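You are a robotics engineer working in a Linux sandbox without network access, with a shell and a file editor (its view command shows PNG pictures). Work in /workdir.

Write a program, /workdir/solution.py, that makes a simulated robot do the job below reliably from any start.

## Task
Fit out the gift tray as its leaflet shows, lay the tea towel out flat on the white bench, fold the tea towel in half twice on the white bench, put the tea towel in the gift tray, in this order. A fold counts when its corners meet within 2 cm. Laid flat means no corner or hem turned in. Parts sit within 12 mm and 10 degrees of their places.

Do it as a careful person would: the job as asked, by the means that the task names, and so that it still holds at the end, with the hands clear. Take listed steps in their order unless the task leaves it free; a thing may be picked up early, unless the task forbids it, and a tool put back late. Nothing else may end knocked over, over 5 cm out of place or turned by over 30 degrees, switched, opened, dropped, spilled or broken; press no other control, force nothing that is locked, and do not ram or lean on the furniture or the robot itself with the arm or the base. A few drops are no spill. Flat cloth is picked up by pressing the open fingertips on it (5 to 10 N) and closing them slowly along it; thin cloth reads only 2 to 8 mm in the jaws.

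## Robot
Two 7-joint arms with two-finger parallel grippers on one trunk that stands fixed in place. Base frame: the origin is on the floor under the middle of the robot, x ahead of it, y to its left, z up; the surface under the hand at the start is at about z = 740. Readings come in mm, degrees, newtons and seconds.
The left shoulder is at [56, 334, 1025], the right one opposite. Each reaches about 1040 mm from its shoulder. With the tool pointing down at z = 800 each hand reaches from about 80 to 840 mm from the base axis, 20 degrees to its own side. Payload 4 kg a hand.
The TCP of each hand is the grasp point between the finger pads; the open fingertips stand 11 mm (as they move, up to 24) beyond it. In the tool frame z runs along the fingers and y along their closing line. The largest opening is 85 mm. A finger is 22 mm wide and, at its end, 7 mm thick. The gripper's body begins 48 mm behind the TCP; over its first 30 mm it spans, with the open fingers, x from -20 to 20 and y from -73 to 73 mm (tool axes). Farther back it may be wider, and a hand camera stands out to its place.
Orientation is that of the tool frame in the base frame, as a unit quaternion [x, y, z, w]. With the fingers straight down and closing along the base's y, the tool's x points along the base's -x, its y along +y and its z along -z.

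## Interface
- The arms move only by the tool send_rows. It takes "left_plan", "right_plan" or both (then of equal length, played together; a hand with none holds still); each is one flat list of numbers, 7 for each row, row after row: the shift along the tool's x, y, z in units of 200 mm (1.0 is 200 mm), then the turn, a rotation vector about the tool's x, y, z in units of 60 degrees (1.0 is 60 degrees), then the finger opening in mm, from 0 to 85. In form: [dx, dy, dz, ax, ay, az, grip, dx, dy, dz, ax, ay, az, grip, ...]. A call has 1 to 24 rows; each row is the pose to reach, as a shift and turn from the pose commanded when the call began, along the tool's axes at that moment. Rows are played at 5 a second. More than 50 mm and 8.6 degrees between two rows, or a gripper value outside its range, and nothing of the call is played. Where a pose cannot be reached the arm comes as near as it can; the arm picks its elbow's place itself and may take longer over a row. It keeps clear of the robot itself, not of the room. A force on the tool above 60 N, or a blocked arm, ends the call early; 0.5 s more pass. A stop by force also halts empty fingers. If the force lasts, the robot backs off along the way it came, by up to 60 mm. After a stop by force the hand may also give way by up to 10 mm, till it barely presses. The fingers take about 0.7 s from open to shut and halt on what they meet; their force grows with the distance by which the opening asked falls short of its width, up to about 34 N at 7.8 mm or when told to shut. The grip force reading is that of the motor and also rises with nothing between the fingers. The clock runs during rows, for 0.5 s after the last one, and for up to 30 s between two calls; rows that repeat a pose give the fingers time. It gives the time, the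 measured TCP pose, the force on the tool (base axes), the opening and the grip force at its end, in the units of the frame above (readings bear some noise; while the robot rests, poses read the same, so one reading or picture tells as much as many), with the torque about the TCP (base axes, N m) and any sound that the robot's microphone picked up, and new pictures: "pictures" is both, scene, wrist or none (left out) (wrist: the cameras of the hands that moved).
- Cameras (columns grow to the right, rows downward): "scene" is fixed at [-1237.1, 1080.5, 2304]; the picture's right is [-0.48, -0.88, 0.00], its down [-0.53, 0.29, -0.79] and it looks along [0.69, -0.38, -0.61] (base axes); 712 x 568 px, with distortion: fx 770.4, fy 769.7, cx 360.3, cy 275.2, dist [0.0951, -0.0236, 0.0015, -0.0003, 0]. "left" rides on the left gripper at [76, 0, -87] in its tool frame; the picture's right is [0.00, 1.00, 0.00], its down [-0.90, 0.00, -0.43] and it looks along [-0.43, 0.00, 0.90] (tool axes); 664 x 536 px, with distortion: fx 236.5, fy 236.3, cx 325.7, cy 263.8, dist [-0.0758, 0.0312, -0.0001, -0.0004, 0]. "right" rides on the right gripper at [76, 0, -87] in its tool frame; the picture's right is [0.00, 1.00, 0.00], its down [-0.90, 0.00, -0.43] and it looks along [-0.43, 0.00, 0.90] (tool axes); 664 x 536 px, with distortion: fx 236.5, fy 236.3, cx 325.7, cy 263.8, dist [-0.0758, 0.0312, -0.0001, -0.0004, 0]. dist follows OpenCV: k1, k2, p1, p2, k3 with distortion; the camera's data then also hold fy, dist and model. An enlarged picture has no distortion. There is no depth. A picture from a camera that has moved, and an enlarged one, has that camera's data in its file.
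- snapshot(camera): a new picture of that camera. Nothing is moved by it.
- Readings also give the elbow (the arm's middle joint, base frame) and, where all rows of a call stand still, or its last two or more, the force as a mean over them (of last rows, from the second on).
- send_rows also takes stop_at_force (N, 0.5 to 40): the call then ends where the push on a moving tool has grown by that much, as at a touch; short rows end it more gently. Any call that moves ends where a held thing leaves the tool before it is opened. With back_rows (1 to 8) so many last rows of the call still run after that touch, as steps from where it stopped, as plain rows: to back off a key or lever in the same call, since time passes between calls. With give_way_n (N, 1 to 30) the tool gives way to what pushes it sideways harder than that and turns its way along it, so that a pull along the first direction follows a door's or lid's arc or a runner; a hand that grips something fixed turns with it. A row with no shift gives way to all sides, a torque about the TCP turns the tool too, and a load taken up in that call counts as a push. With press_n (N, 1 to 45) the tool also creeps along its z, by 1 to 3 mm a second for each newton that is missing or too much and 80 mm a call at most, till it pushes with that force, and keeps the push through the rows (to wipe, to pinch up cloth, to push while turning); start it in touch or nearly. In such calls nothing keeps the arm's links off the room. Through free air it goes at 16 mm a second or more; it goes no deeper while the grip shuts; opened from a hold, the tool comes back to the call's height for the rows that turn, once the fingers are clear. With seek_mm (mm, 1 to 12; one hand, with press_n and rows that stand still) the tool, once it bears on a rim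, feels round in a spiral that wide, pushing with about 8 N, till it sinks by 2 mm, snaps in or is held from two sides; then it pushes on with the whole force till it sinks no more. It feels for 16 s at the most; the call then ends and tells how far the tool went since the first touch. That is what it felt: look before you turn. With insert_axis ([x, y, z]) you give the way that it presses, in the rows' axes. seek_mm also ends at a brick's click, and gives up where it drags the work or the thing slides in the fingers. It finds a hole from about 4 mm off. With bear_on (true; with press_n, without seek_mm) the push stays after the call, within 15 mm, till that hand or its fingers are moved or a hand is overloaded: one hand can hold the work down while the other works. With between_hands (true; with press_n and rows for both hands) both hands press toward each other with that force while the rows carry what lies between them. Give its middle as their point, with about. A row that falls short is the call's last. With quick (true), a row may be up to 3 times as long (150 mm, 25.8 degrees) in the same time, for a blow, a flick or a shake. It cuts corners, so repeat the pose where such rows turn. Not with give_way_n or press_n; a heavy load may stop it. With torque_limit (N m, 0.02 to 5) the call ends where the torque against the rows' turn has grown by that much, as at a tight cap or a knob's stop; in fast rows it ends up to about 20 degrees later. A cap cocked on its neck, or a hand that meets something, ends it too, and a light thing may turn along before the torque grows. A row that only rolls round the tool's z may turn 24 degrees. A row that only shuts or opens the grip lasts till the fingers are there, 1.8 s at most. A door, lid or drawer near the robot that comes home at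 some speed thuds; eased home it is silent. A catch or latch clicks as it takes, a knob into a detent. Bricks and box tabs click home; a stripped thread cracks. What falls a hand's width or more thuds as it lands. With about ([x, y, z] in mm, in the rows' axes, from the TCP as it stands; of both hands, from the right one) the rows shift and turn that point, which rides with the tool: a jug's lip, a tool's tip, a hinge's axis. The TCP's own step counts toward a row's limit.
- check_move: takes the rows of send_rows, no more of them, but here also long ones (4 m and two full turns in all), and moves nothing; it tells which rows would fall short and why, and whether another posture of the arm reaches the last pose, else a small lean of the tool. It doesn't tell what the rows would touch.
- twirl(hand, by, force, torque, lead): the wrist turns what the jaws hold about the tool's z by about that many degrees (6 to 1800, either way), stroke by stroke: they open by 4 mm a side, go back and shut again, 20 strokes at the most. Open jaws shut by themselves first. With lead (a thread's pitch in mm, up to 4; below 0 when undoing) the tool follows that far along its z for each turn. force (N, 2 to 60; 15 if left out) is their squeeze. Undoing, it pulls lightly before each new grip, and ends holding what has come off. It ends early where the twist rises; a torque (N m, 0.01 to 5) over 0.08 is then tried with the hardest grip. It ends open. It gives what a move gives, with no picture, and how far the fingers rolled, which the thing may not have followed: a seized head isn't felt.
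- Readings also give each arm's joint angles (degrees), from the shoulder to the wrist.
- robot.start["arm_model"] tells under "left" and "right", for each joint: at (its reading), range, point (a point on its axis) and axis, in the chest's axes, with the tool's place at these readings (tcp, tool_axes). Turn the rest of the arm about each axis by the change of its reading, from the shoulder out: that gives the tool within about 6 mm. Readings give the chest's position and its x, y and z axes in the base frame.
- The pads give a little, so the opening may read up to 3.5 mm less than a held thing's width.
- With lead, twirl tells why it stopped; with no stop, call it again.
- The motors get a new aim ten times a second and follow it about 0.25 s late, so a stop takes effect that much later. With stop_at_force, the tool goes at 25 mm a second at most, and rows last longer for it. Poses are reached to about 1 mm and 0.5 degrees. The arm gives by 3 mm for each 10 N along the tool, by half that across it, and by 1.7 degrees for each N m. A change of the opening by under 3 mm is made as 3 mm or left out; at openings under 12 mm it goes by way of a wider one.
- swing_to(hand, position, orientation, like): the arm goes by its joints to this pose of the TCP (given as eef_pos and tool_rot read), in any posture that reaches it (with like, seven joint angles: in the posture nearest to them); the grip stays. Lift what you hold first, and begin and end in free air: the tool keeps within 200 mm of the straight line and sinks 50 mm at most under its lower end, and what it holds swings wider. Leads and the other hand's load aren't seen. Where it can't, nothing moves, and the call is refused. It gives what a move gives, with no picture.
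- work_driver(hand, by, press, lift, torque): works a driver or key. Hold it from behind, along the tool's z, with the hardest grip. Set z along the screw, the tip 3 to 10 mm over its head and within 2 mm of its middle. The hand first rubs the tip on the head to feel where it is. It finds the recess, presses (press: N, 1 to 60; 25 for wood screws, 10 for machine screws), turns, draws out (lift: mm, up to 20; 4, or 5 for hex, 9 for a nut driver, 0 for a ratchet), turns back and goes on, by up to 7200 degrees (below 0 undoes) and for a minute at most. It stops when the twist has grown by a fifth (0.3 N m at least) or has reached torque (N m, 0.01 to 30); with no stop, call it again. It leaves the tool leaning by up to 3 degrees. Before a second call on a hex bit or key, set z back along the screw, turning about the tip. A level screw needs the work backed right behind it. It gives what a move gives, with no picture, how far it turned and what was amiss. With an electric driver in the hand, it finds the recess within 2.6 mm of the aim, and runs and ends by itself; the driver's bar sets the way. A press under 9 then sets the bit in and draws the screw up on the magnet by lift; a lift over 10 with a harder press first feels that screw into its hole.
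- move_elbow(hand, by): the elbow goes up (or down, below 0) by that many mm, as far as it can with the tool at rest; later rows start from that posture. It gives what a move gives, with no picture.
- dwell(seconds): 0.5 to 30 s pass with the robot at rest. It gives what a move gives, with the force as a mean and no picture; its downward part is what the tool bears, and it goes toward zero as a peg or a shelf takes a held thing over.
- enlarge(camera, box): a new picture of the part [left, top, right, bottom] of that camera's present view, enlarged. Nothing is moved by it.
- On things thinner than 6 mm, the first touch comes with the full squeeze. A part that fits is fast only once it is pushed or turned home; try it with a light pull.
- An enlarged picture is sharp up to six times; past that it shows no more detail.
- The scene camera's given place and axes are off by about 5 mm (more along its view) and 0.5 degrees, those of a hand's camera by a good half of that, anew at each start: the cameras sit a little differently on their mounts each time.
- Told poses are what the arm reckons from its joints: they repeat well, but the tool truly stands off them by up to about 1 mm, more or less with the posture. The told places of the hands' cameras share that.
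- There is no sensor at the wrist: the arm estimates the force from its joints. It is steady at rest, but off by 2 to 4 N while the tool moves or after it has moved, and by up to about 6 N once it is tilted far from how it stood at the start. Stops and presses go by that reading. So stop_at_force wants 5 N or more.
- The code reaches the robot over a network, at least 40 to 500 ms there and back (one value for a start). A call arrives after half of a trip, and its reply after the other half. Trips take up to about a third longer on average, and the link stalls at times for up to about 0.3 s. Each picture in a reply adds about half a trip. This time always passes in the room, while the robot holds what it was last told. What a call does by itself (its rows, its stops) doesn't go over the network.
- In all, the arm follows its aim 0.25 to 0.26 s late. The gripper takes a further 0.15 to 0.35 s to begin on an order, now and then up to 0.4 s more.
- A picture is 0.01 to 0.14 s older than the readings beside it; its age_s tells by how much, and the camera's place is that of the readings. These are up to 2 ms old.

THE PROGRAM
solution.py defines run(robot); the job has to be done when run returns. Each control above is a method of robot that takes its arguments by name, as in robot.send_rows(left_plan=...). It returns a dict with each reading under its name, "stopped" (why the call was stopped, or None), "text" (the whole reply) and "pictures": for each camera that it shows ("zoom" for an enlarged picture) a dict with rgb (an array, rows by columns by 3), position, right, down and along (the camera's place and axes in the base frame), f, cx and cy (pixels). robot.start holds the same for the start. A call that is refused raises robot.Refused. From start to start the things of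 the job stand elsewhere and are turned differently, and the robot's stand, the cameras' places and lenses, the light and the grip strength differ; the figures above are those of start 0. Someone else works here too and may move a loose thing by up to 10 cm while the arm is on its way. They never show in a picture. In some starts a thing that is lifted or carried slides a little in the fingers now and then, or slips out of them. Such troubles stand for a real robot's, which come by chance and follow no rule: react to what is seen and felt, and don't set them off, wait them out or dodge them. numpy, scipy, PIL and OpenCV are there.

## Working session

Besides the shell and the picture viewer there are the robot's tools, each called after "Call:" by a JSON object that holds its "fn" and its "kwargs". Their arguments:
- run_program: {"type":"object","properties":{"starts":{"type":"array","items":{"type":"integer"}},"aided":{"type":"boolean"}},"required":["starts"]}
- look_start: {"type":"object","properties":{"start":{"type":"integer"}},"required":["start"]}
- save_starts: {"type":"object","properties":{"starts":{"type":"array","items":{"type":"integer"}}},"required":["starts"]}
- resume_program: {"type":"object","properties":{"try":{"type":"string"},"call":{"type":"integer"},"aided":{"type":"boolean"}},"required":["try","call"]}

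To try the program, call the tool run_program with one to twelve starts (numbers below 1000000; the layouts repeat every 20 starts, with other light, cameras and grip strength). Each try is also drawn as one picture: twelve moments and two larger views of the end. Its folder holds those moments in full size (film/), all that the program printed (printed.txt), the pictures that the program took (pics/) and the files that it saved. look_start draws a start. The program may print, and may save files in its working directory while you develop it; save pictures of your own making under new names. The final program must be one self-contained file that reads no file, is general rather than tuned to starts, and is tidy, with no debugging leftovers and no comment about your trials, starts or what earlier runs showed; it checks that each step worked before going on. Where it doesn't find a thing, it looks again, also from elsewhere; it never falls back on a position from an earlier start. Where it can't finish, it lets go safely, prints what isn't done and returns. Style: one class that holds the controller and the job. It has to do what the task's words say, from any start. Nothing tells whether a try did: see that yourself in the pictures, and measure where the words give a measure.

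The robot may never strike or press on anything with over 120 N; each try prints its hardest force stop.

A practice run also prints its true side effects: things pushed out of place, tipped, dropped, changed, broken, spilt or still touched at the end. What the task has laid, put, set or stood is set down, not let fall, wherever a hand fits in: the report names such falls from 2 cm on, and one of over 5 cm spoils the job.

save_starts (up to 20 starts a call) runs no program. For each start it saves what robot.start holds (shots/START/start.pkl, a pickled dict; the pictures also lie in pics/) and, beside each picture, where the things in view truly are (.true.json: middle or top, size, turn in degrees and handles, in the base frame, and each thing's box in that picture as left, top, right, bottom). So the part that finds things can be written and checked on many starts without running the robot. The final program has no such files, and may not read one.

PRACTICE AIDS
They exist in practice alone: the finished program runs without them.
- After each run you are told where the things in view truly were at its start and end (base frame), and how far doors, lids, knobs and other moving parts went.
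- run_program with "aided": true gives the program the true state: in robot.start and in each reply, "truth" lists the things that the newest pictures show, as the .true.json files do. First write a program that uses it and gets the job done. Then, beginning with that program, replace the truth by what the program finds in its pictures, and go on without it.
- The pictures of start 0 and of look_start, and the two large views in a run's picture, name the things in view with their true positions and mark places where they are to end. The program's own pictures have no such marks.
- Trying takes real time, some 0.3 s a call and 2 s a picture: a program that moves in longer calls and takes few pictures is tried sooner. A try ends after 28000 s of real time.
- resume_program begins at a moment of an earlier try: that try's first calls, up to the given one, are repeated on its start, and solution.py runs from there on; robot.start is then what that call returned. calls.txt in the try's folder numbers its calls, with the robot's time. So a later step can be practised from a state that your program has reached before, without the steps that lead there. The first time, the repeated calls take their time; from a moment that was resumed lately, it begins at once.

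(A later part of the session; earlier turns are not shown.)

Call:
{"fn": "run_program", "kwargs": {"starts": [60,61,63,64,66,68,69,71,72,76,77,79], "aided": true}}

```text
start 60: the program ran to its end; ended at 1612 s after 631 calls; force stops 0; side effects: gt towel is still touched; picture: runs/052_start60/film.png
truly, at the start (base frame, mm): purple card divider middle [435.0, 565.0, 767.0], turned -90.0 degrees; pink notelet box middle [294.0, 671.0, 767.0], turned 38.0 degrees; blue seal box middle [546.0, 678.0, 767.0], turned -105.0 degrees; yellow peg box middle [435.0, 655.0, 767.0], turned 71.0 degrees; tea towel middle [421.0, 298.0, 757.0], its own corners [[379.0, 374.0, 741.0], [311.0, 245.0, 741.0], [547.0, 250.0, 741.0], [455.0, 422.0, 741.0]], 27% lying open; white bench top [630.0, 230.0, 740.0], turned -90.0 degrees; gift tray top [430.0, -112.0, 744.0], turned -90.0 degrees; gift tray middle [430.0, -80.0, 755.0], turned -90.0 degrees; gift set leaflet middle [752.0, 215.0, 873.0], turned -77.0 degrees; gift parts board middle [435.0, 610.0, 748.0], turned -90.0 degrees
truly, at the end (base frame, mm): purple card divider middle [430.0, -21.0, 765.0], turned -93.0 degrees; pink notelet box middle [508.0, 6.0, 765.0], turned 89.0 degrees; blue seal box middle [414.0, 12.0, 765.0], turned -93.0 degrees; yellow peg box middle [339.0, 16.0, 765.0], turned 88.0 degrees; tea towel middle [562.0, 290.0, 1280.0], its own corners [[576.0, 280.0, 1036.0], [494.0, 294.0, 1229.0], [558.0, 322.0, 1522.0], [627.0, 247.0, 1174.0]], 8% lying open; white bench top [630.0, 230.0, 740.0], turned -90.0 degrees; gift tray top [426.0, -124.0, 744.0], turned -93.0 degrees; gift set leaflet middle [752.0, 215.0, 873.0], turned -77.0 degrees

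start 61: the program ran to its end; ended at 1565 s after 602 calls; force stops 0; side effects: none; picture: runs/052_start61/film.png
truly, at the start (base frame, mm): purple card divider middle [385.0, 515.0, 767.0], turned -90.0 degrees; pink notelet box middle [223.0, 636.0, 766.0], turned 0.0 degrees; blue seal box middle [555.0, 630.0, 766.0], turned -89.0 degrees; yellow peg box middle [328.0, 617.0, 767.0], turned 101.0 degrees; tea towel middle [463.0, 239.0, 758.0], its own corners [[431.0, 316.0, 741.0], [356.0, 193.0, 741.0], [577.0, 201.0, 764.0], [492.0, 347.0, 741.0]], 26% lying open; white bench top [580.0, 180.0, 740.0], turned -90.0 degrees; gift tray top [380.0, -162.0, 744.0], turned -90.0 degrees; gift tray middle [380.0, -130.0, 755.0], turned -90.0 degrees; gift parts board middle [385.0, 560.0, 748.0], turned -90.0 degrees; gift set leaflet middle [674.0, 243.0, 873.0], turned -102.0 degrees
truly, at the end (base frame, mm): purple card divider middle [380.0, -60.0, 765.0], turned -90.0 degrees; pink notelet box middle [457.0, -25.0, 765.0], turned -91.0 degrees; blue seal box middle [364.0, -25.0, 765.0], turned -91.0 degrees; yellow peg box middle [289.0, -25.0, 765.0], turned 90.0 degrees; tea towel middle [329.0, 258.0, 744.0], its own corners [[181.0, 53.0, 751.0], [178.0, 461.0, 740.0], [409.0, 445.0, 741.0], [455.0, 52.0, 741.0]], 86% lying open; white bench top [580.0, 180.0, 740.0], turned -90.0 degrees; gift tray top [380.0, -162.0, 744.0], turned -90.0 degrees; gift parts board middle [385.0, 562.0, 748.0], turned -89.0 degrees; gift tray middle [380.0, -130.0, 755.0], turned -90.0 degrees

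start 63: the program ran to its end; ended at 1415 s after 590 calls; force stops 0; side effects: gt towel is still touched; picture: runs/052_start63/film.png
truly, at the start (base frame, mm): purple card divider middle [390.0, 653.0, 767.0], turned -90.0 degrees; pink notelet box middle [252.0, 717.0, 767.0], turned -72.0 degrees; blue seal box middle [549.0, 777.0, 766.0], turned 9.0 degrees; yellow peg box middle [455.0, 711.0, 767.0], turned -50.0 degrees; tea towel middle [476.0, 426.0, 760.0], its own corners [[461.0, 511.0, 741.0], [356.0, 417.0, 741.0], [591.0, 390.0, 754.0], [513.0, 546.0, 756.0]], 27% lying open; white bench top [580.0, 330.0, 740.0], turned -90.0 degrees; gift tray top [380.0, -12.0, 744.0], turned -90.0 degrees; gift set leaflet middle [683.0, 383.0, 873.0], turned -98.0 degrees; gift tray middle [380.0, 20.0, 755.0], turned -90.0 degrees; gift parts board middle [390.0, 698.0, 748.0], turned -90.0 degrees
truly, at the end (base frame, mm): purple card divider middle [380.0, 82.0, 765.0], turned -92.0 degrees; pink notelet box middle [455.0, 110.0, 765.0], turned -90.0 degrees; blue seal box middle [362.0, 117.0, 765.0], turned 89.0 degrees; yellow peg box middle [292.0, 119.0, 765.0], turned -92.0 degrees; tea towel middle [469.0, 278.0, 1176.0], its own corners [[492.0, 154.0, 1018.0], [464.0, 429.0, 1266.0], [498.0, 416.0, 1094.0], [469.0, 131.0, 1303.0]], 21% lying open; white bench top [580.0, 330.0, 740.0], turned -90.0 degrees; gift tray top [376.0, -20.0, 744.0], turned -92.0 degrees

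start 64: the program ran to its end; ended at 1340 s after 580 calls; force stops 0; side effects: gt towel is still touched; picture: runs/052_start64/film.png
truly, at the start (base frame, mm): purple card divider middle [420.0, 568.0, 767.0], turned -93.0 degrees; pink notelet box middle [321.0, 677.0, 767.0], turned -20.0 degrees; blue seal box middle [567.0, 687.0, 766.0], turned 140.0 degrees; yellow peg box middle [436.0, 644.0, 767.0], turned -93.0 degrees; tea towel middle [547.0, 297.0, 761.0], its own corners [[534.0, 381.0, 741.0], [440.0, 273.0, 741.0], [644.0, 228.0, 780.0], [613.0, 408.0, 743.0]], 26% lying open; white bench top [630.0, 230.0, 740.0], turned -90.0 degrees; gift tray top [430.0, -112.0, 744.0], turned -90.0 degrees; gift tray middle [430.0, -80.0, 755.0], turned -90.0 degrees; gift parts board middle [422.0, 613.0, 748.0], turned -93.0 degrees; gift set leaflet middle [716.0, 154.0, 873.0], turned -95.0 degrees
truly, at the end (base frame, mm): purple card divider middle [431.0, -15.0, 765.0], turned -91.0 degrees; pink notelet box middle [508.0, 15.0, 765.0], turned -89.0 degrees; blue seal box middle [415.0, 19.0, 765.0], turned 89.0 degrees; yellow peg box middle [339.0, 21.0, 765.0], turned -91.0 degrees; tea towel middle [530.0, 202.0, 1326.0], its own corners [[495.0, 160.0, 1171.0], [521.0, 175.0, 1529.0], [498.0, 167.0, 1351.0], [492.0, 247.0, 1092.0]], 10% lying open; white bench top [630.0, 230.0, 740.0], turned -90.0 degrees; gift tray top [429.0, -118.0, 744.0], turned -91.0 degrees; gift parts board middle [422.0, 614.0, 748.0], turned -93.0 degrees; dispenser leaflet middle [934.0, 230.0, 1533.0], turned -90.0 degrees; gift set leaflet middle [716.0, 154.0, 873.0], turned -95.0 degrees

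start 66: the program ran to its end; ended at 1572 s after 621 calls; force stops 0; side effects: gt towel is still touched; picture: runs/052_start66/film.png
truly, at the start (base frame, mm): purple card divider middle [385.0, 515.0, 767.0], turned -90.0 degrees; pink notelet box middle [256.0, 636.0, 766.0], turned 66.0 degrees; blue seal box middle [500.0, 592.0, 767.0], turned -90.0 degrees; yellow peg box middle [397.0, 592.0, 767.0], turned -90.0 degrees; tea towel middle [479.0, 262.0, 760.0], its own corners [[459.0, 340.0, 741.0], [364.0, 233.0, 741.0], [579.0, 193.0, 757.0], [516.0, 361.0, 741.0]], 24% lying open; white bench top [580.0, 180.0, 740.0], turned -90.0 degrees; gift tray top [380.0, -162.0, 744.0], turned -90.0 degrees; gift tray middle [380.0, -130.0, 755.0], turned -90.0 degrees; gift set leaflet middle [681.0, 163.0, 873.0], turned -74.0 degrees
truly, at the end (base frame, mm): purple card divider middle [379.0, -67.0, 765.0], turned -92.0 degrees; pink notelet box middle [457.0, -38.0, 765.0], turned 89.0 degrees; blue seal box middle [363.0, -36.0, 765.0], turned -87.0 degrees; yellow peg box middle [290.0, -27.0, 765.0], turned -92.0 degrees; tea towel middle [381.0, 119.0, 862.0], its own corners [[480.0, 134.0, 784.0], [483.0, 147.0, 799.0], [478.0, 116.0, 791.0], [479.0, 117.0, 788.0]], 7% lying open; white bench top [580.0, 180.0, 740.0], turned -90.0 degrees; gift tray top [376.0, -169.0, 744.0], turned -92.0 degrees; gift set leaflet middle [681.0, 163.0, 873.0], turned -74.0 degrees; gift tray middle [377.0, -137.0, 755.0], turned -92.0 degrees

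start 68: the program ran to its end; ended at 1394 s after 531 calls; force stops 0; side effects: gt towel is still touched; picture: runs/052_start68/film.png
truly, at the start (base frame, mm): purple card divider middle [433.0, 515.0, 767.0], turned -84.0 degrees; pink notelet box middle [325.0, 581.0, 767.0], turned -84.0 degrees; blue seal box middle [523.0, 626.0, 767.0], turned 170.0 degrees; yellow peg box middle [437.0, 592.0, 767.0], turned -84.0 degrees; tea towel middle [479.0, 272.0, 762.0], its own corners [[464.0, 355.0, 741.0], [371.0, 254.0, 741.0], [587.0, 215.0, 750.0], [538.0, 392.0, 741.0]], 29% lying open; white bench top [630.0, 180.0, 740.0], turned -90.0 degrees; gift tray top [430.0, -162.0, 744.0], turned -90.0 degrees; gift set leaflet middle [681.0, 237.0, 873.0], turned -87.0 degrees; gift tray middle [430.0, -130.0, 755.0], turned -90.0 degrees; gift parts board middle [428.0, 559.0, 748.0], turned -84.0 degrees
truly, at the end (base frame, mm): purple card divider middle [430.0, -66.0, 765.0], turned -92.0 degrees; pink notelet box middle [505.0, -37.0, 765.0], turned -90.0 degrees; blue seal box middle [391.0, -38.0, 765.0], turned 88.0 degrees; yellow peg box middle [437.0, 592.0, 767.0], turned -84.0 degrees; tea towel middle [468.0, 258.0, 1184.0], its own corners [[467.0, 431.0, 1292.0], [473.0, 139.0, 1059.0], [471.0, 100.0, 1295.0], [394.0, 325.0, 1096.0]], 19% lying open; white bench top [630.0, 180.0, 740.0], turned -90.0 degrees; gift tray top [426.0, -169.0, 744.0], turned -92.0 degrees

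start 69: the program ran to its end; ended at 1463 s after 614 calls; force stops 0; side effects: gt towel is still touched; picture: runs/052_start69/film.png
truly, at the start (base frame, mm): purple card divider middle [387.0, 651.0, 767.0], turned -92.0 degrees; pink notelet box middle [267.0, 740.0, 767.0], turned 8.0 degrees; blue seal box middle [505.0, 750.0, 767.0], turned -120.0 degrees; yellow peg box middle [366.0, 705.0, 767.0], turned -166.0 degrees; tea towel middle [412.0, 384.0, 754.0], its own corners [[371.0, 464.0, 741.0], [300.0, 344.0, 741.0], [546.0, 329.0, 741.0], [460.0, 511.0, 745.0]], 31% lying open; white bench top [580.0, 330.0, 740.0], turned -90.0 degrees; gift tray top [380.0, -12.0, 744.0], turned -90.0 degrees; gift tray middle [380.0, 20.0, 755.0], turned -90.0 degrees; gift parts board middle [388.0, 696.0, 748.0], turned -92.0 degrees; gift set leaflet middle [658.0, 377.0, 873.0], turned -98.0 degrees
truly, at the end (base frame, mm): purple card divider middle [380.0, 81.0, 765.0], turned -91.0 degrees; pink notelet box middle [455.0, 112.0, 765.0], turned 90.0 degrees; blue seal box middle [362.0, 116.0, 765.0], turned -90.0 degrees; yellow peg box middle [290.0, 117.0, 765.0], turned -91.0 degrees; tea towel middle [382.0, 1.0, 752.0], its own corners [[486.0, 68.0, 767.0], [463.0, 67.0, 754.0], [470.0, 24.0, 753.0], [484.0, 27.0, 745.0]], 24% lying open; white bench top [580.0, 330.0, 740.0], turned -90.0 degrees; gift tray top [378.0, -21.0, 744.0], turned -91.0 degrees; gift tray middle [379.0, 10.0, 755.0], turned -91.0 degrees

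start 71: the program ran to its end; ended at 1634 s after 690 calls; force stops 0; side effects: none; picture: runs/052_start71/film.png
truly, at the start (base frame, mm): purple card divider middle [498.0, 581.0, 767.0], turned -87.0 degrees; pink notelet box middle [387.0, 672.0, 767.0], turned -22.0 degrees; blue seal box middle [637.0, 655.0, 767.0], turned -112.0 degrees; yellow peg box middle [510.0, 682.0, 767.0], turned 85.0 degrees; tea towel middle [563.0, 304.0, 755.0], its own corners [[542.0, 392.0, 741.0], [435.0, 291.0, 741.0], [684.0, 249.0, 741.0], [631.0, 422.0, 743.0]], 30% lying open; white bench top [680.0, 230.0, 740.0], turned -90.0 degrees; gift tray top [480.0, -112.0, 744.0], turned -90.0 degrees; gift parts board middle [496.0, 626.0, 748.0], turned -87.0 degrees; gift tray middle [480.0, -80.0, 755.0], turned -90.0 degrees
truly, at the end (base frame, mm): purple card divider middle [481.0, -18.0, 765.0], turned -92.0 degrees; pink notelet box middle [558.0, 11.0, 765.0], turned -90.0 degrees; blue seal box middle [464.0, 17.0, 765.0], turned -92.0 degrees; yellow peg box middle [392.0, 19.0, 765.0], turned 88.0 degrees; tea towel middle [461.0, -99.0, 756.0], its own corners [[597.0, -53.0, 745.0], [433.0, 35.0, 787.0], [447.0, 32.0, 791.0], [599.0, -57.0, 746.0]], 33% lying open; white bench top [680.0, 230.0, 740.0], turned -90.0 degrees; gift tray top [478.0, -121.0, 744.0], turned -92.0 degrees; gift tray middle [479.0, -89.0, 755.0], turned -92.0 degrees; gift set leaflet middle [805.0, 111.0, 873.0], turned -87.0 degrees

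start 72: the program ran to its end; ended at 1376 s after 610 calls; force stops 0; side effects: gt towel is still touched; picture: runs/052_start72/film.png
truly, at the start (base frame, mm): purple card divider middle [423.0, 514.0, 767.0], turned -91.0 degrees; pink notelet box middle [304.0, 635.0, 767.0], turned -45.0 degrees; blue seal box middle [513.0, 581.0, 767.0], turned -169.0 degrees; yellow peg box middle [414.0, 640.0, 766.0], turned 117.0 degrees; tea towel middle [542.0, 261.0, 760.0], its own corners [[508.0, 332.0, 741.0], [424.0, 210.0, 741.0], [653.0, 229.0, 798.0], [583.0, 386.0, 741.0]], 27% lying open; white bench top [630.0, 180.0, 740.0], turned -90.0 degrees; gift tray top [430.0, -162.0, 744.0], turned -90.0 degrees; gift tray middle [430.0, -130.0, 755.0], turned -90.0 degrees; gift set leaflet middle [712.0, 171.0, 873.0], turned -98.0 degrees; gift parts board middle [424.0, 559.0, 748.0], turned -91.0 degrees
truly, at the end (base frame, mm): purple card divider middle [429.0, -61.0, 765.0], turned -90.0 degrees; pink notelet box middle [506.0, -31.0, 765.0], turned -88.0 degrees; blue seal box middle [413.0, -30.0, 765.0], turned -90.0 degrees; yellow peg box middle [339.0, -28.0, 765.0], turned 89.0 degrees; tea towel middle [605.0, 273.0, 1017.0], its own corners [[583.0, 184.0, 867.0], [590.0, 538.0, 1098.0], [617.0, 379.0, 867.0], [601.0, 13.0, 1053.0]], 19% lying open; white bench top [630.0, 180.0, 740.0], turned -90.0 degrees; gift tray top [429.0, -163.0, 744.0], turned -90.0 degrees; gift set leaflet middle [712.0, 171.0, 873.0], turned -98.0 degrees; gift parts board middle [424.0, 559.0, 748.0], turned -91.0 degrees; gift tray middle [429.0, -132.0, 755.0], turned -90.0 degrees

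start 76: the program ran to its end; ended at 1420 s after 580 calls; force stops 0; side effects: gt towel is still touched; picture: runs/052_start76/film.png
truly, at the start (base frame, mm): purple card divider middle [435.0, 615.0, 767.0], turned -90.0 degrees; pink notelet box middle [276.0, 703.0, 767.0], turned 21.0 degrees; blue seal box middle [567.0, 671.0, 767.0], turned -117.0 degrees; yellow peg box middle [453.0, 716.0, 767.0], turned 135.0 degrees; tea towel middle [518.0, 319.0, 766.0], its own corners [[494.0, 394.0, 741.0], [421.0, 271.0, 741.0], [613.0, 277.0, 836.0], [558.0, 426.0, 741.0]], 23% lying open; gift tray top [430.0, -62.0, 744.0], turned -90.0 degrees; gift tray middle [430.0, -30.0, 755.0], turned -90.0 degrees; gift set leaflet middle [660.0, 361.0, 873.0], turned -91.0 degrees; gift parts board middle [435.0, 660.0, 748.0], turned -90.0 degrees
truly, at the end (base frame, mm): purple card divider middle [430.0, 28.0, 765.0], turned -92.0 degrees; pink notelet box middle [505.0, 57.0, 765.0], turned 90.0 degrees; blue seal box middle [412.0, 62.0, 765.0], turned -91.0 degrees; yellow peg box middle [340.0, 63.0, 765.0], turned 87.0 degrees; tea towel middle [538.0, 280.0, 1276.0], its own corners [[523.0, 318.0, 1532.0], [457.0, 242.0, 1141.0], [532.0, 273.0, 1023.0], [558.0, 289.0, 1264.0]], 9% lying open; white bench top [630.0, 280.0, 740.0], turned -90.0 degrees; gift tray top [426.0, -75.0, 744.0], turned -92.0 degrees; gift set leaflet middle [675.0, 364.0, 873.0], turned -88.0 degrees; dispenser leaflet middle [934.0, 280.0, 1533.0], turned -90.0 degrees

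start 77: the program ran to its end; ended at 1620 s after 666 calls; force stops 0; side effects: gt towel is still touched; picture: runs/052_start77/film.png
truly, at the start (base frame, mm): purple card divider middle [453.0, 518.0, 767.0], turned -89.0 degrees; pink notelet box middle [305.0, 628.0, 767.0], turned 0.0 degrees; blue seal box middle [602.0, 574.0, 767.0], turned -113.0 degrees; yellow peg box middle [472.0, 568.0, 767.0], turned 9.0 degrees; tea towel middle [457.0, 187.0, 758.0], its own corners [[418.0, 261.0, 741.0], [351.0, 130.0, 741.0], [570.0, 156.0, 742.0], [472.0, 316.0, 745.0]], 27% lying open; white bench top [630.0, 180.0, 740.0], turned -90.0 degrees; gift tray top [430.0, -162.0, 744.0], turned -90.0 degrees; gift tray middle [430.0, -130.0, 755.0], turned -90.0 degrees; gift set leaflet middle [746.0, 218.0, 873.0], turned -104.0 degrees; gift parts board middle [452.0, 563.0, 748.0], turned -89.0 degrees
truly, at the end (base frame, mm): purple card divider middle [431.0, -62.0, 765.0], turned -91.0 degrees; pink notelet box middle [507.0, -33.0, 765.0], turned 90.0 degrees; blue seal box middle [414.0, -27.0, 765.0], turned -91.0 degrees; yellow peg box middle [341.0, -26.0, 765.0], turned 89.0 degrees; tea towel middle [404.0, 260.0, 750.0], its own corners [[565.0, 359.0, 746.0], [559.0, 351.0, 741.0], [247.0, 353.0, 741.0], [253.0, 362.0, 744.0]], 43% lying open; white bench top [630.0, 180.0, 740.0], turned -90.0 degrees; gift tray top [430.0, -165.0, 744.0], turned -91.0 degrees; gift set leaflet middle [746.0, 218.0, 873.0], turned -104.0 degrees; gift tray middle [430.0, -133.0, 755.0], turned -91.0 degrees; gift parts board middle [452.0, 563.0, 748.0], turned -89.0 degrees

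start 79: the program ran to its end; ended at 1538 s after 603 calls; force stops 0; side effects: gt towel is still touched; picture: runs/052_start79/film.png
truly, at the start (base frame, mm): purple card divider middle [397.0, 615.0, 767.0], turned -94.0 degrees; pink notelet box middle [293.0, 722.0, 767.0], turned -170.0 degrees; blue seal box middle [536.0, 697.0, 767.0], turned 68.0 degrees; yellow peg box middle [415.0, 690.0, 767.0], turned -94.0 degrees; tea towel middle [412.0, 359.0, 759.0], its own corners [[363.0, 431.0, 741.0], [306.0, 296.0, 741.0], [541.0, 321.0, 741.0], [429.0, 489.0, 744.0]], 27% lying open; white bench top [580.0, 280.0, 740.0], turned -90.0 degrees; gift tray top [380.0, -62.0, 744.0], turned -90.0 degrees; gift tray middle [380.0, -30.0, 755.0], turned -90.0 degrees; gift parts board middle [400.0, 659.0, 748.0], turned -94.0 degrees; gift set leaflet middle [677.0, 318.0, 873.0], turned -89.0 degrees
truly, at the end (base frame, mm): purple card divider middle [381.0, 40.0, 765.0], turned -90.0 degrees; pink notelet box middle [458.0, 75.0, 765.0], turned -90.0 degrees; blue seal box middle [364.0, 74.0, 765.0], turned 90.0 degrees; yellow peg box middle [289.0, 74.0, 765.0], turned -91.0 degrees; tea towel middle [292.0, 391.0, 750.0], its own corners [[424.0, 287.0, 741.0], [263.0, 635.0, 747.0], [446.0, 472.0, 769.0], [265.0, 171.0, 749.0]], 53% lying open; white bench top [580.0, 280.0, 740.0], turned -90.0 degrees; gift tray top [381.0, -62.0, 744.0], turned -90.0 degrees; gift parts board middle [400.0, 659.0, 748.0], turned -94.0 degrees; gift tray middle [381.0, -30.0, 755.0], turned -90.0 degrees; gift set leaflet middle [677.0, 318.0, 873.0], turned -89.0 degrees
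```

```bash
cd /workdir/runs; for s in 052_start*; do echo "== $s"; grep -E '^(END|FLAT|FOLD|TRUED|WEDGE|RETRY|STOWED|TRAY|BOX.*False)|!!|STROKE (true|bring)' $s/log.txt | cut -c1-170; done
```

```text
== 052_start60
END bench t202 233 52 488.0
FLAT t620 foot [-22.  455.8] 0.98 middle err [[-8,9],[21,-1]]
FOLD1 juts [6,0] true lower-upper [44,-15] [25,2]
      STROKE true_up l[175,148]+[0,-11]
TRUED juts [8,2] true lower-upper [45,-12] [23,7]
WEDGE 0.076 False
RETRY true [61,-27] [20,7]
WEDGE 0.034 True
#299 t742 !! far from folded
FLAT t1135 foot [-22.  455.8] 0.99 middle err [[-15,-5],[20,-3]]
FOLD1 juts [-1,0] true lower-upper [-2,-6] [0,-1]
      STROKE true_up l[172,139]+[0,-11]
TRUED juts [4,4] true lower-upper [-3,5] [-6,3]
WEDGE 0.026 True
FOLD2 t1224 [19, 62, 24, 62, 75, 25] halves [-22,59] [-4,14] sides [0,61] [18,16] size [217,163]
STOWED t1251 [15, 19, 19, 18, 5, 16] halves [-12,-15] [-3,15] sides [4,-16] [13,14] [[110,65,13],[113,50,17],[109,66,8],[97,51,12]] 765.0
== 052_start61
END bench t250 180 7 484.0
FLAT t496 foot [ 21.  344.1] 1.0 middle err [[-20,-1],[16,2]]
FOLD1 juts [-5,-10] true lower-upper [1,-6] [2,0]
      STROKE true_up l[172,149]+[0,-14]
TRUED juts [0,-3] true lower-upper [1,-5] [1,0]
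      STROKE true_up l[170,138]+[0,-11]
TRUED juts [0,-2] true lower-upper [2,-5] [2,0]
      STROKE true_up l[170,129]+[0,-11]
TRUED juts [-2,-3] true lower-upper [2,-5] [2,0]
WEDGE 0.004 True
FOLD2 t621 [9, 8, 6, 3, 9, 10] halves [-4,8] [-6,6] sides [4,4] [2,2] size [220,167]
STOWED t653 [136, 107, 28, 9, 131, 112] halves [-93,6] [-122,23] sides [21,-18] [-8,-1] [[109,49,1],[-13,72,58],[-5,73,62],[88,67,8]] 806.0
== 052_start63
END bench t192 181 153 472.0
#150 t300 !! the hanging tea towel's lowest corner wasn't gripped
FLAT t653 foot [ 15.  369.5] 0.97 middle err [[-20,0],[13,6]]
      STROKE bring_in_reach l[322,209]+[0,-54] r[48,197]+[0,-54]
FOLD1 juts [-11,-9] true lower-upper [-11,-3] [-21,-5]
WEDGE 0.081 False
RETRY true [16,-12] [-34,-7]
WEDGE 0.010 True
FOLD2 t791 [17, 49, 33, 16, 23, 40] halves [-17,5] [-10,46] sides [-3,-27] [4,14] size [218,173]
STOWED t816 [31, 33, 22, 9, 31, 35] halves [-17,19] [0,32] sides [-10,-15] [7,-2] [[125,45,1],[108,64,20],[115,62,26],[115,30,15]] 791.0
#417 t973 !! the tea towel was lost on the way
FLAT t1223 foot [ 14.  373.4] 0.99 middle err [[-14,5],[17,-1]]
      STROKE bring_in_reach l[326,217]+[0,-74] r[53,206]+[0,-74]
FOLD1 juts [-25,-7] true lower-upper [35,-17] [22,-7]
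WEDGE 0.014 True
#551 t1320 !! far from folded
== 052_start64
END bench t187 231 59 482.0
FLAT t378 foot [  9.  376.9] 1.0 middle err [[-19,4],[19,0]]
FOLD1 juts [-1,0] true lower-upper [-2,-1] [1,-2]
      STROKE true_up l[172,150]+[0,-11]
TRUED juts [0,0] true lower-upper [-3,0] [1,-2]
      STROKE true_up l[172,142]+[0,-11]
TRUED juts [0,0] true lower-upper [-2,0] [2,-2]
      STROKE true_up l[172,132]+[0,-11]
TRUED juts [0,0] true lower-upper [-2,0] [1,-2]
WEDGE 0.014 True
FOLD2 t484 [8, 5, 9, 6, 13, 6] halves [-4,7] [-2,5] sides [0,7] [2,5] size [217,165]
STOWED t509 [22, 2, 29, 5, 27, 7] halves [-3,4] [-1,0] sides [-2,4] [0,0] [[113,60,1],[110,64,23],[110,64,28],[111,64,30]] 776.0
#277 t608 !! opposite corners of the tea towel weren't found
#311 t685 !! opposite corners of the tea towel weren't found
#345 t762 !! opposite corners of the tea towel weren't found
FLAT t1031 foot [ 10. 377.] 0.98 middle err [[-19,3],[15,1]]
FOLD1 juts [-6,0] true lower-upper [6,-2] [7,-11]
      STROKE true_up l[177,148]+[0,-11]
TRUED juts [-2,2] true lower-upper [7,-3] [7,-11]
      STROKE true_up l[177,139]+[0,-11]
TRUED juts [-2,1] true lower-upper [7,-3] [6,-11]
      STROKE true_up l[178,130]+[0,-11]
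TRUED juts [1,2] true lower-upper [7,-2] [7,-10]
WEDGE 0.005 True
FOLD2 t1139 [13, 12, 20, 27, 18, 23] halves [1,12] [-7,-12] sides [-9,7] [-17,-17] size [217,165]
STOWED t1165 [2, 17, 27, 24, 24, 29] halves [16,-7] [2,-2] sides [7,-19] [-7,-14] [[100,31,20],[102,29,20],[109,43,1],[93,50,1]] 770.0
#550 t1258 !! opposite corners of the tea towel weren't found
== 052_start66
END bench t212 180 9 484.0
FLAT t1057 foot [-27.  441.3] 0.97 middle err [[-15,3],[17,3]]
FOLD1 juts [3,-5] true lower-upper [-10,-1] [-2,-2]
      STROKE true_up l[173,147]+[0,-11]
TRUED juts [2,-4] true lower-upper [-10,-1] [-2,-2]
      STROKE true_up l[173,147]+[0,-11]
TRUED juts [3,-5] true lower-upper [-10,-1] [-2,-2]
      STROKE true_up l[173,148]+[0,-11]
TRUED juts [3,-4] true lower-upper [-10,-1] [-2,-2]
WEDGE 0.031 True
FOLD2 t1173 [157, 92, 65, 9, 148, 101] halves [-89,-25] [-157,4] sides [9,-1] [-59,28] size [249,193]
STOWED t1207 [198, 184, 20, 7, 191, 191] halves [-167,71] [-178,71] sides [7,-2] [-4,-2] [[-52,108,63],[126,37,10],[119,39,10],[-48,110,43]] 808.0
FLAT t1514 foot [-28.  443.2] 0.99 middle err [[-18,4],[16,2]]
FOLD1 juts [-3,-2] true lower-upper [-7,3] [-4,1]
WEDGE -0.003 True
== 052_start68
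TRAY STUCK the blue box wasn't found
END bench t236 230 8 468.0
#235 t589 !! the tea towel was lost on the way
#321 t822 !! the tea towel lies out of reach
#324 t827 !! the tea towel lies out of reach
FLAT t899 foot [ -5.  365.5] 0.99 middle err [[-18,0],[15,3]]
FOLD1 juts [-1,-8] true lower-upper [13,-4] [6,-3]
      STROKE true_up l[177,148]+[0,-11]
TRUED juts [0,-4] true lower-upper [13,-4] [6,-3]
      STROKE true_up l[175,138]+[0,-11]
TRUED juts [-1,-3] true lower-upper [13,-3] [6,-3]
      STROKE true_up l[175,129]+[0,-11]
TRUED juts [0,-5] true lower-upper [13,-3] [5,-3]
WEDGE 0.001 True
FOLD2 t1020 [14, 25, 34, 15, 9, 38] halves [-4,25] [-14,1] sides [-2,34] [-12,10] size [220,158]
STOWED t1049 [33, 20, 11, 12, 25, 25] halves [1,19] [-21,26] sides [10,-4] [-12,3] [[126,32,5],[105,58,6],[117,55,9],[116,36,1]] 769.0
== 052_start69
END bench t187 182 154 468.0
#159 t328 !! the tea towel wasn't pinched up
FLAT t746 foot [ 14.  345.4] 0.98 middle err [[-17,-3],[19,0]]
      STROKE bring_in_reach l[312,217]+[0,-74] r[41,211]+[0,-74]
#332 t752 !! the hands don't get at the tea towel
FLAT t780 foot [ 14.  345.4] 0.99 middle err [[-17,0],[19,0]]
      STROKE bring_in_reach l[317,218]+[0,-74] r[43,210]+[0,-74]
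FOLD1 juts [-11,-1] true lower-upper [6,-4] [5,-2]
      STROKE true_up l[173,144]+[0,-12]
TRUED juts [-7,0] true lower-upper [7,-4] [4,-1]
      STROKE true_up l[174,136]+[0,-11]
TRUED juts [-6,0] true lower-upper [6,-4] [5,-1]
      STROKE true_up l[174,129]+[0,-11]
TRUED juts [-6,0] true lower-upper [6,-4] [5,-1]
WEDGE 0.009 True
FOLD2 t923 [20, 13, 1, 11, 13, 20] halves [-7,19] [-8,9] sides [2,11] [1,1] size [222,168]
STOWED t949 [21, 3, 5, 25, 7, 26] halves [-1,10] [-3,1] sides [5,9] [3,0] [[105,67,30],[106,57,11],[111,66,34],[108,67,35]] 789.0
FLAT t1218 foot [ 14.  345.4] 1.0 middle err [[-18,-1],[15,1]]
      STROKE bring_in_reach l[321,197]+[0,-64] r[44,197]+[0,-64]
#527 t1226 !! the hands don't get at the tea towel
FLAT t1346 foot [ 14.  345.4] 0.99 middle err [[-19,0],[15,-1]]
      STROKE bring_in_reach l[322,201]+[0,-54] r[45,195]+[0,-54]
FOLD1 juts [-2,-12] true lower-upper [3,-5] [7,-25]
WEDGE 0.003 True
FOLD2 t1444 [14, 13, 19, 14, 17, 21] halves [-5,13] [-9,4] sides [-9,6] [-13,-3] size [220,165]
== 052_start71
END bench t191 281 57 494.0
FLAT t651 foot [ -4.  427.6] 0.99 middle err [[-14,-6],[20,0]]
FOLD1 juts [-3,-4] true lower-upper [-17,-14] [-4,-6]
      STROKE true_up l[173,148]+[0,-11]
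TRUED juts [-3,0] true lower-upper [-17,-14] [-3,-5]
      STROKE true_up l[173,138]+[0,-11]
TRUED juts [-3,0] true lower-upper [-17,-14] [-4,-5]
      STROKE true_up l[172,133]+[0,-11]
TRUED juts [-3,0] true lower-upper [-17,-14] [-4,-5]
WEDGE 0.019 True
FOLD2 t758 [17, 13, 8, 13, 14, 18] halves [-17,-2] [-10,9] sides [0,0] [7,11] size [222,168]
STOWED t782 [35, 17, 27, 34, 22, 35] halves [-14,-32] [-10,9] sides [19,-18] [23,23] [[97,64,26],[83,32,19],[106,55,8],[116,46,19]] 794.0
FLAT t1116 foot [ -5.  429.5] 0.99 middle err [[-18,-3],[18,1]]
FOLD1 juts [1,11] true lower-upper [17,-8] [15,13]
WEDGE 0.021 True
FOLD2 t1186 [16, 21, 20, 21, 12, 8] halves [-7,20] [8,-14] sides [-15,13] [0,-21] size [218,165]
STOWED t1212 [16, 51, 44, 25, 9, 29] halves [-5,50] [2,-15] sides [-3,44] [4,-21] [[104,58,7],[106,43,1],[102,64,14],[107,14,1]] 767.0
FLAT t1503 foot [ -5.  429.5] 1.0 middle err [[-18,-2],[19,0]]
FOLD1 juts [-1,-7] true lower-upper [-8,-1] [-4,-3]
      STROKE true_up l[171,148]+[0,-11]
TRUED juts [-4,-7] true lower-upper [-8,-1] [-4,-3]
      STROKE true_up l[168,148]+[0,-12]
TRUED juts [-4,-7] true lower-upper [-8,-1] [-4,-3]
      STROKE true_up l[168,148]+[0,-11]
TRUED juts [-2,-2] true lower-upper [-8,-1] [-5,-2]
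WEDGE 0.025 True
FOLD2 t1608 [112, 94, 9, 42, 89, 115] halves [-107,-36] [-94,11] sides [5,-8] [18,39] size [254,202]
STOWED t1633 [190, 181, 4, 14, 178, 194] halves [-164,88] [-152,89] sides [2,-4] [14,-3] [[118,35,1],[-46,123,43],[-32,120,47],[120,31,2]] 803.0
== 052_start72
END bench t189 233 3 486.0
#248 t549 !! the tea towel was lost on the way
FLAT t813 foot [ 14.  357.4] 0.98 middle err [[-18,2],[18,-1]]
FOLD1 juts [-1,-3] true lower-upper [-5,0] [-2,-3]
      STROKE true_up l[172,146]+[0,-11]
TRUED juts [0,0] true lower-upper [-6,0] [-2,-3]
      STROKE true_up l[173,138]+[0,-11]
TRUED juts [1,1] true lower-upper [-6,0] [-2,-3]
      STROKE true_up l[173,128]+[0,-11]
TRUED juts [0,1] true lower-upper [-6,1] [-2,-3]
WEDGE 0.051 False
RETRY true [-5,2] [-2,-2]
WEDGE 0.035 True
FOLD2 t952 [5, 28, 41, 7, 12, 35] halves [-3,5] [17,-23] sides [-26,32] [-6,4] size [228,165]
STOWED t978 [2, 40, 55, 19, 17, 56] halves [2,-1] [27,-18] sides [-32,35] [-7,18] [[117,34,1],[119,33,2],[112,51,4],[85,69,29]] 776.0
#534 t1215 !! opposite corners of the tea towel weren't found
== 052_start76
END bench t197 230 104 486.0
#156 t346 !! the hands don't get at the tea towel
#200 t461 !! the hanging tea towel's lowest corner wasn't seen
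FLAT t680 foot [ -4.  357.6] 0.98 middle err [[-19,0],[14,-5]]
      STROKE bring_in_reach l[319,197]+[0,-24] r[47,208]+[0,-24]
FOLD1 juts [1,-2] true lower-upper [3,6] [12,-16]
      STROKE true_up l[166,146]+[0,-11]
TRUED juts [1,-2] true lower-upper [3,6] [12,-16]
      STROKE true_up l[168,147]+[0,-11]
TRUED juts [1,-2] true lower-upper [3,6] [12,-16]
      STROKE true_up l[166,147]+[0,-11]
TRUED juts [2,-1] true lower-upper [3,6] [12,-16]
WEDGE 0.039 True
FOLD2 t823 [16, 12, 5, 16, 13, 16] halves [1,16] [-6,5] sides [2,11] [-5,0] size [219,164]
#350 t842 !! the tea towel was lost on the way
#463 t1130 !! the tea towel was lost on the way
== 052_start77
END bench t274 232 6 488.0
FLAT t549 foot [ 25.  360.5] 0.99 middle err [[-18,-1],[19,3]]
FOLD1 juts [-9,-6] true lower-upper [4,-3] [16,-38]
      STROKE true_up l[171,149]+[0,-14]
TRUED juts [-9,-6] true lower-upper [4,-3] [16,-38]
      STROKE true_up l[171,149]+[0,-14]
TRUED juts [-3,-5] true lower-upper [4,-3] [16,-35]
      STROKE true_up l[172,144]+[0,-11]
TRUED juts [-2,-5] true lower-upper [4,-3] [17,-35]
WEDGE 0.013 True
FOLD2 t666 [6, 10, 11, 4, 5, 14] halves [-1,10] [2,4] sides [-5,10] [-2,4] size [219,164]
STOWED t692 [8, 18, 27, 11, 13, 28] halves [-1,9] [7,3] sides [-11,6] [-3,0] [[88,62,25],[95,65,28],[98,65,17],[99,56,1]] 774.0
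FLAT t1123 foot [ 25.  360.5] 0.98 middle err [[-17,2],[19,1]]
FOLD1 juts [-5,1] true lower-upper [-11,2] [-9,-1]
      STROKE true_up l[169,146]+[0,-11]
TRUED juts [0,2] true lower-upper [-12,5] [-10,-1]
      STROKE true_up l[170,146]+[0,-11]
TRUED juts [0,2] true lower-upper [-12,5] [-10,-1]
      STROKE true_up l[169,146]+[0,-11]
TRUED juts [1,3] true lower-upper [-11,4] [-10,-1]
WEDGE 0.072 False
RETRY true [-12,5] [-10,-1]
WEDGE 0.071 False
#520 t1270 !! far from folded
FLAT t1597 foot [ 23.  364.3] 0.99 middle err [[-18,2],[18,-1]]
== 052_start79
END bench t221 183 104 474.00000000000006
FLAT t496 foot [ -2.  401.8] 1.0 middle err [[-17,0],[21,1]]
#204 t519 !! the tea towel was lost on the way
#346 t873 !! the tea towel lies out of reach
#349 t878 !! the tea towel lies out of reach
FLAT t1121 foot [ -1.  399.9] 0.98 middle err [[-17,-2],[18,-1]]
#439 t1144 !! the tea towel was lost on the way
```

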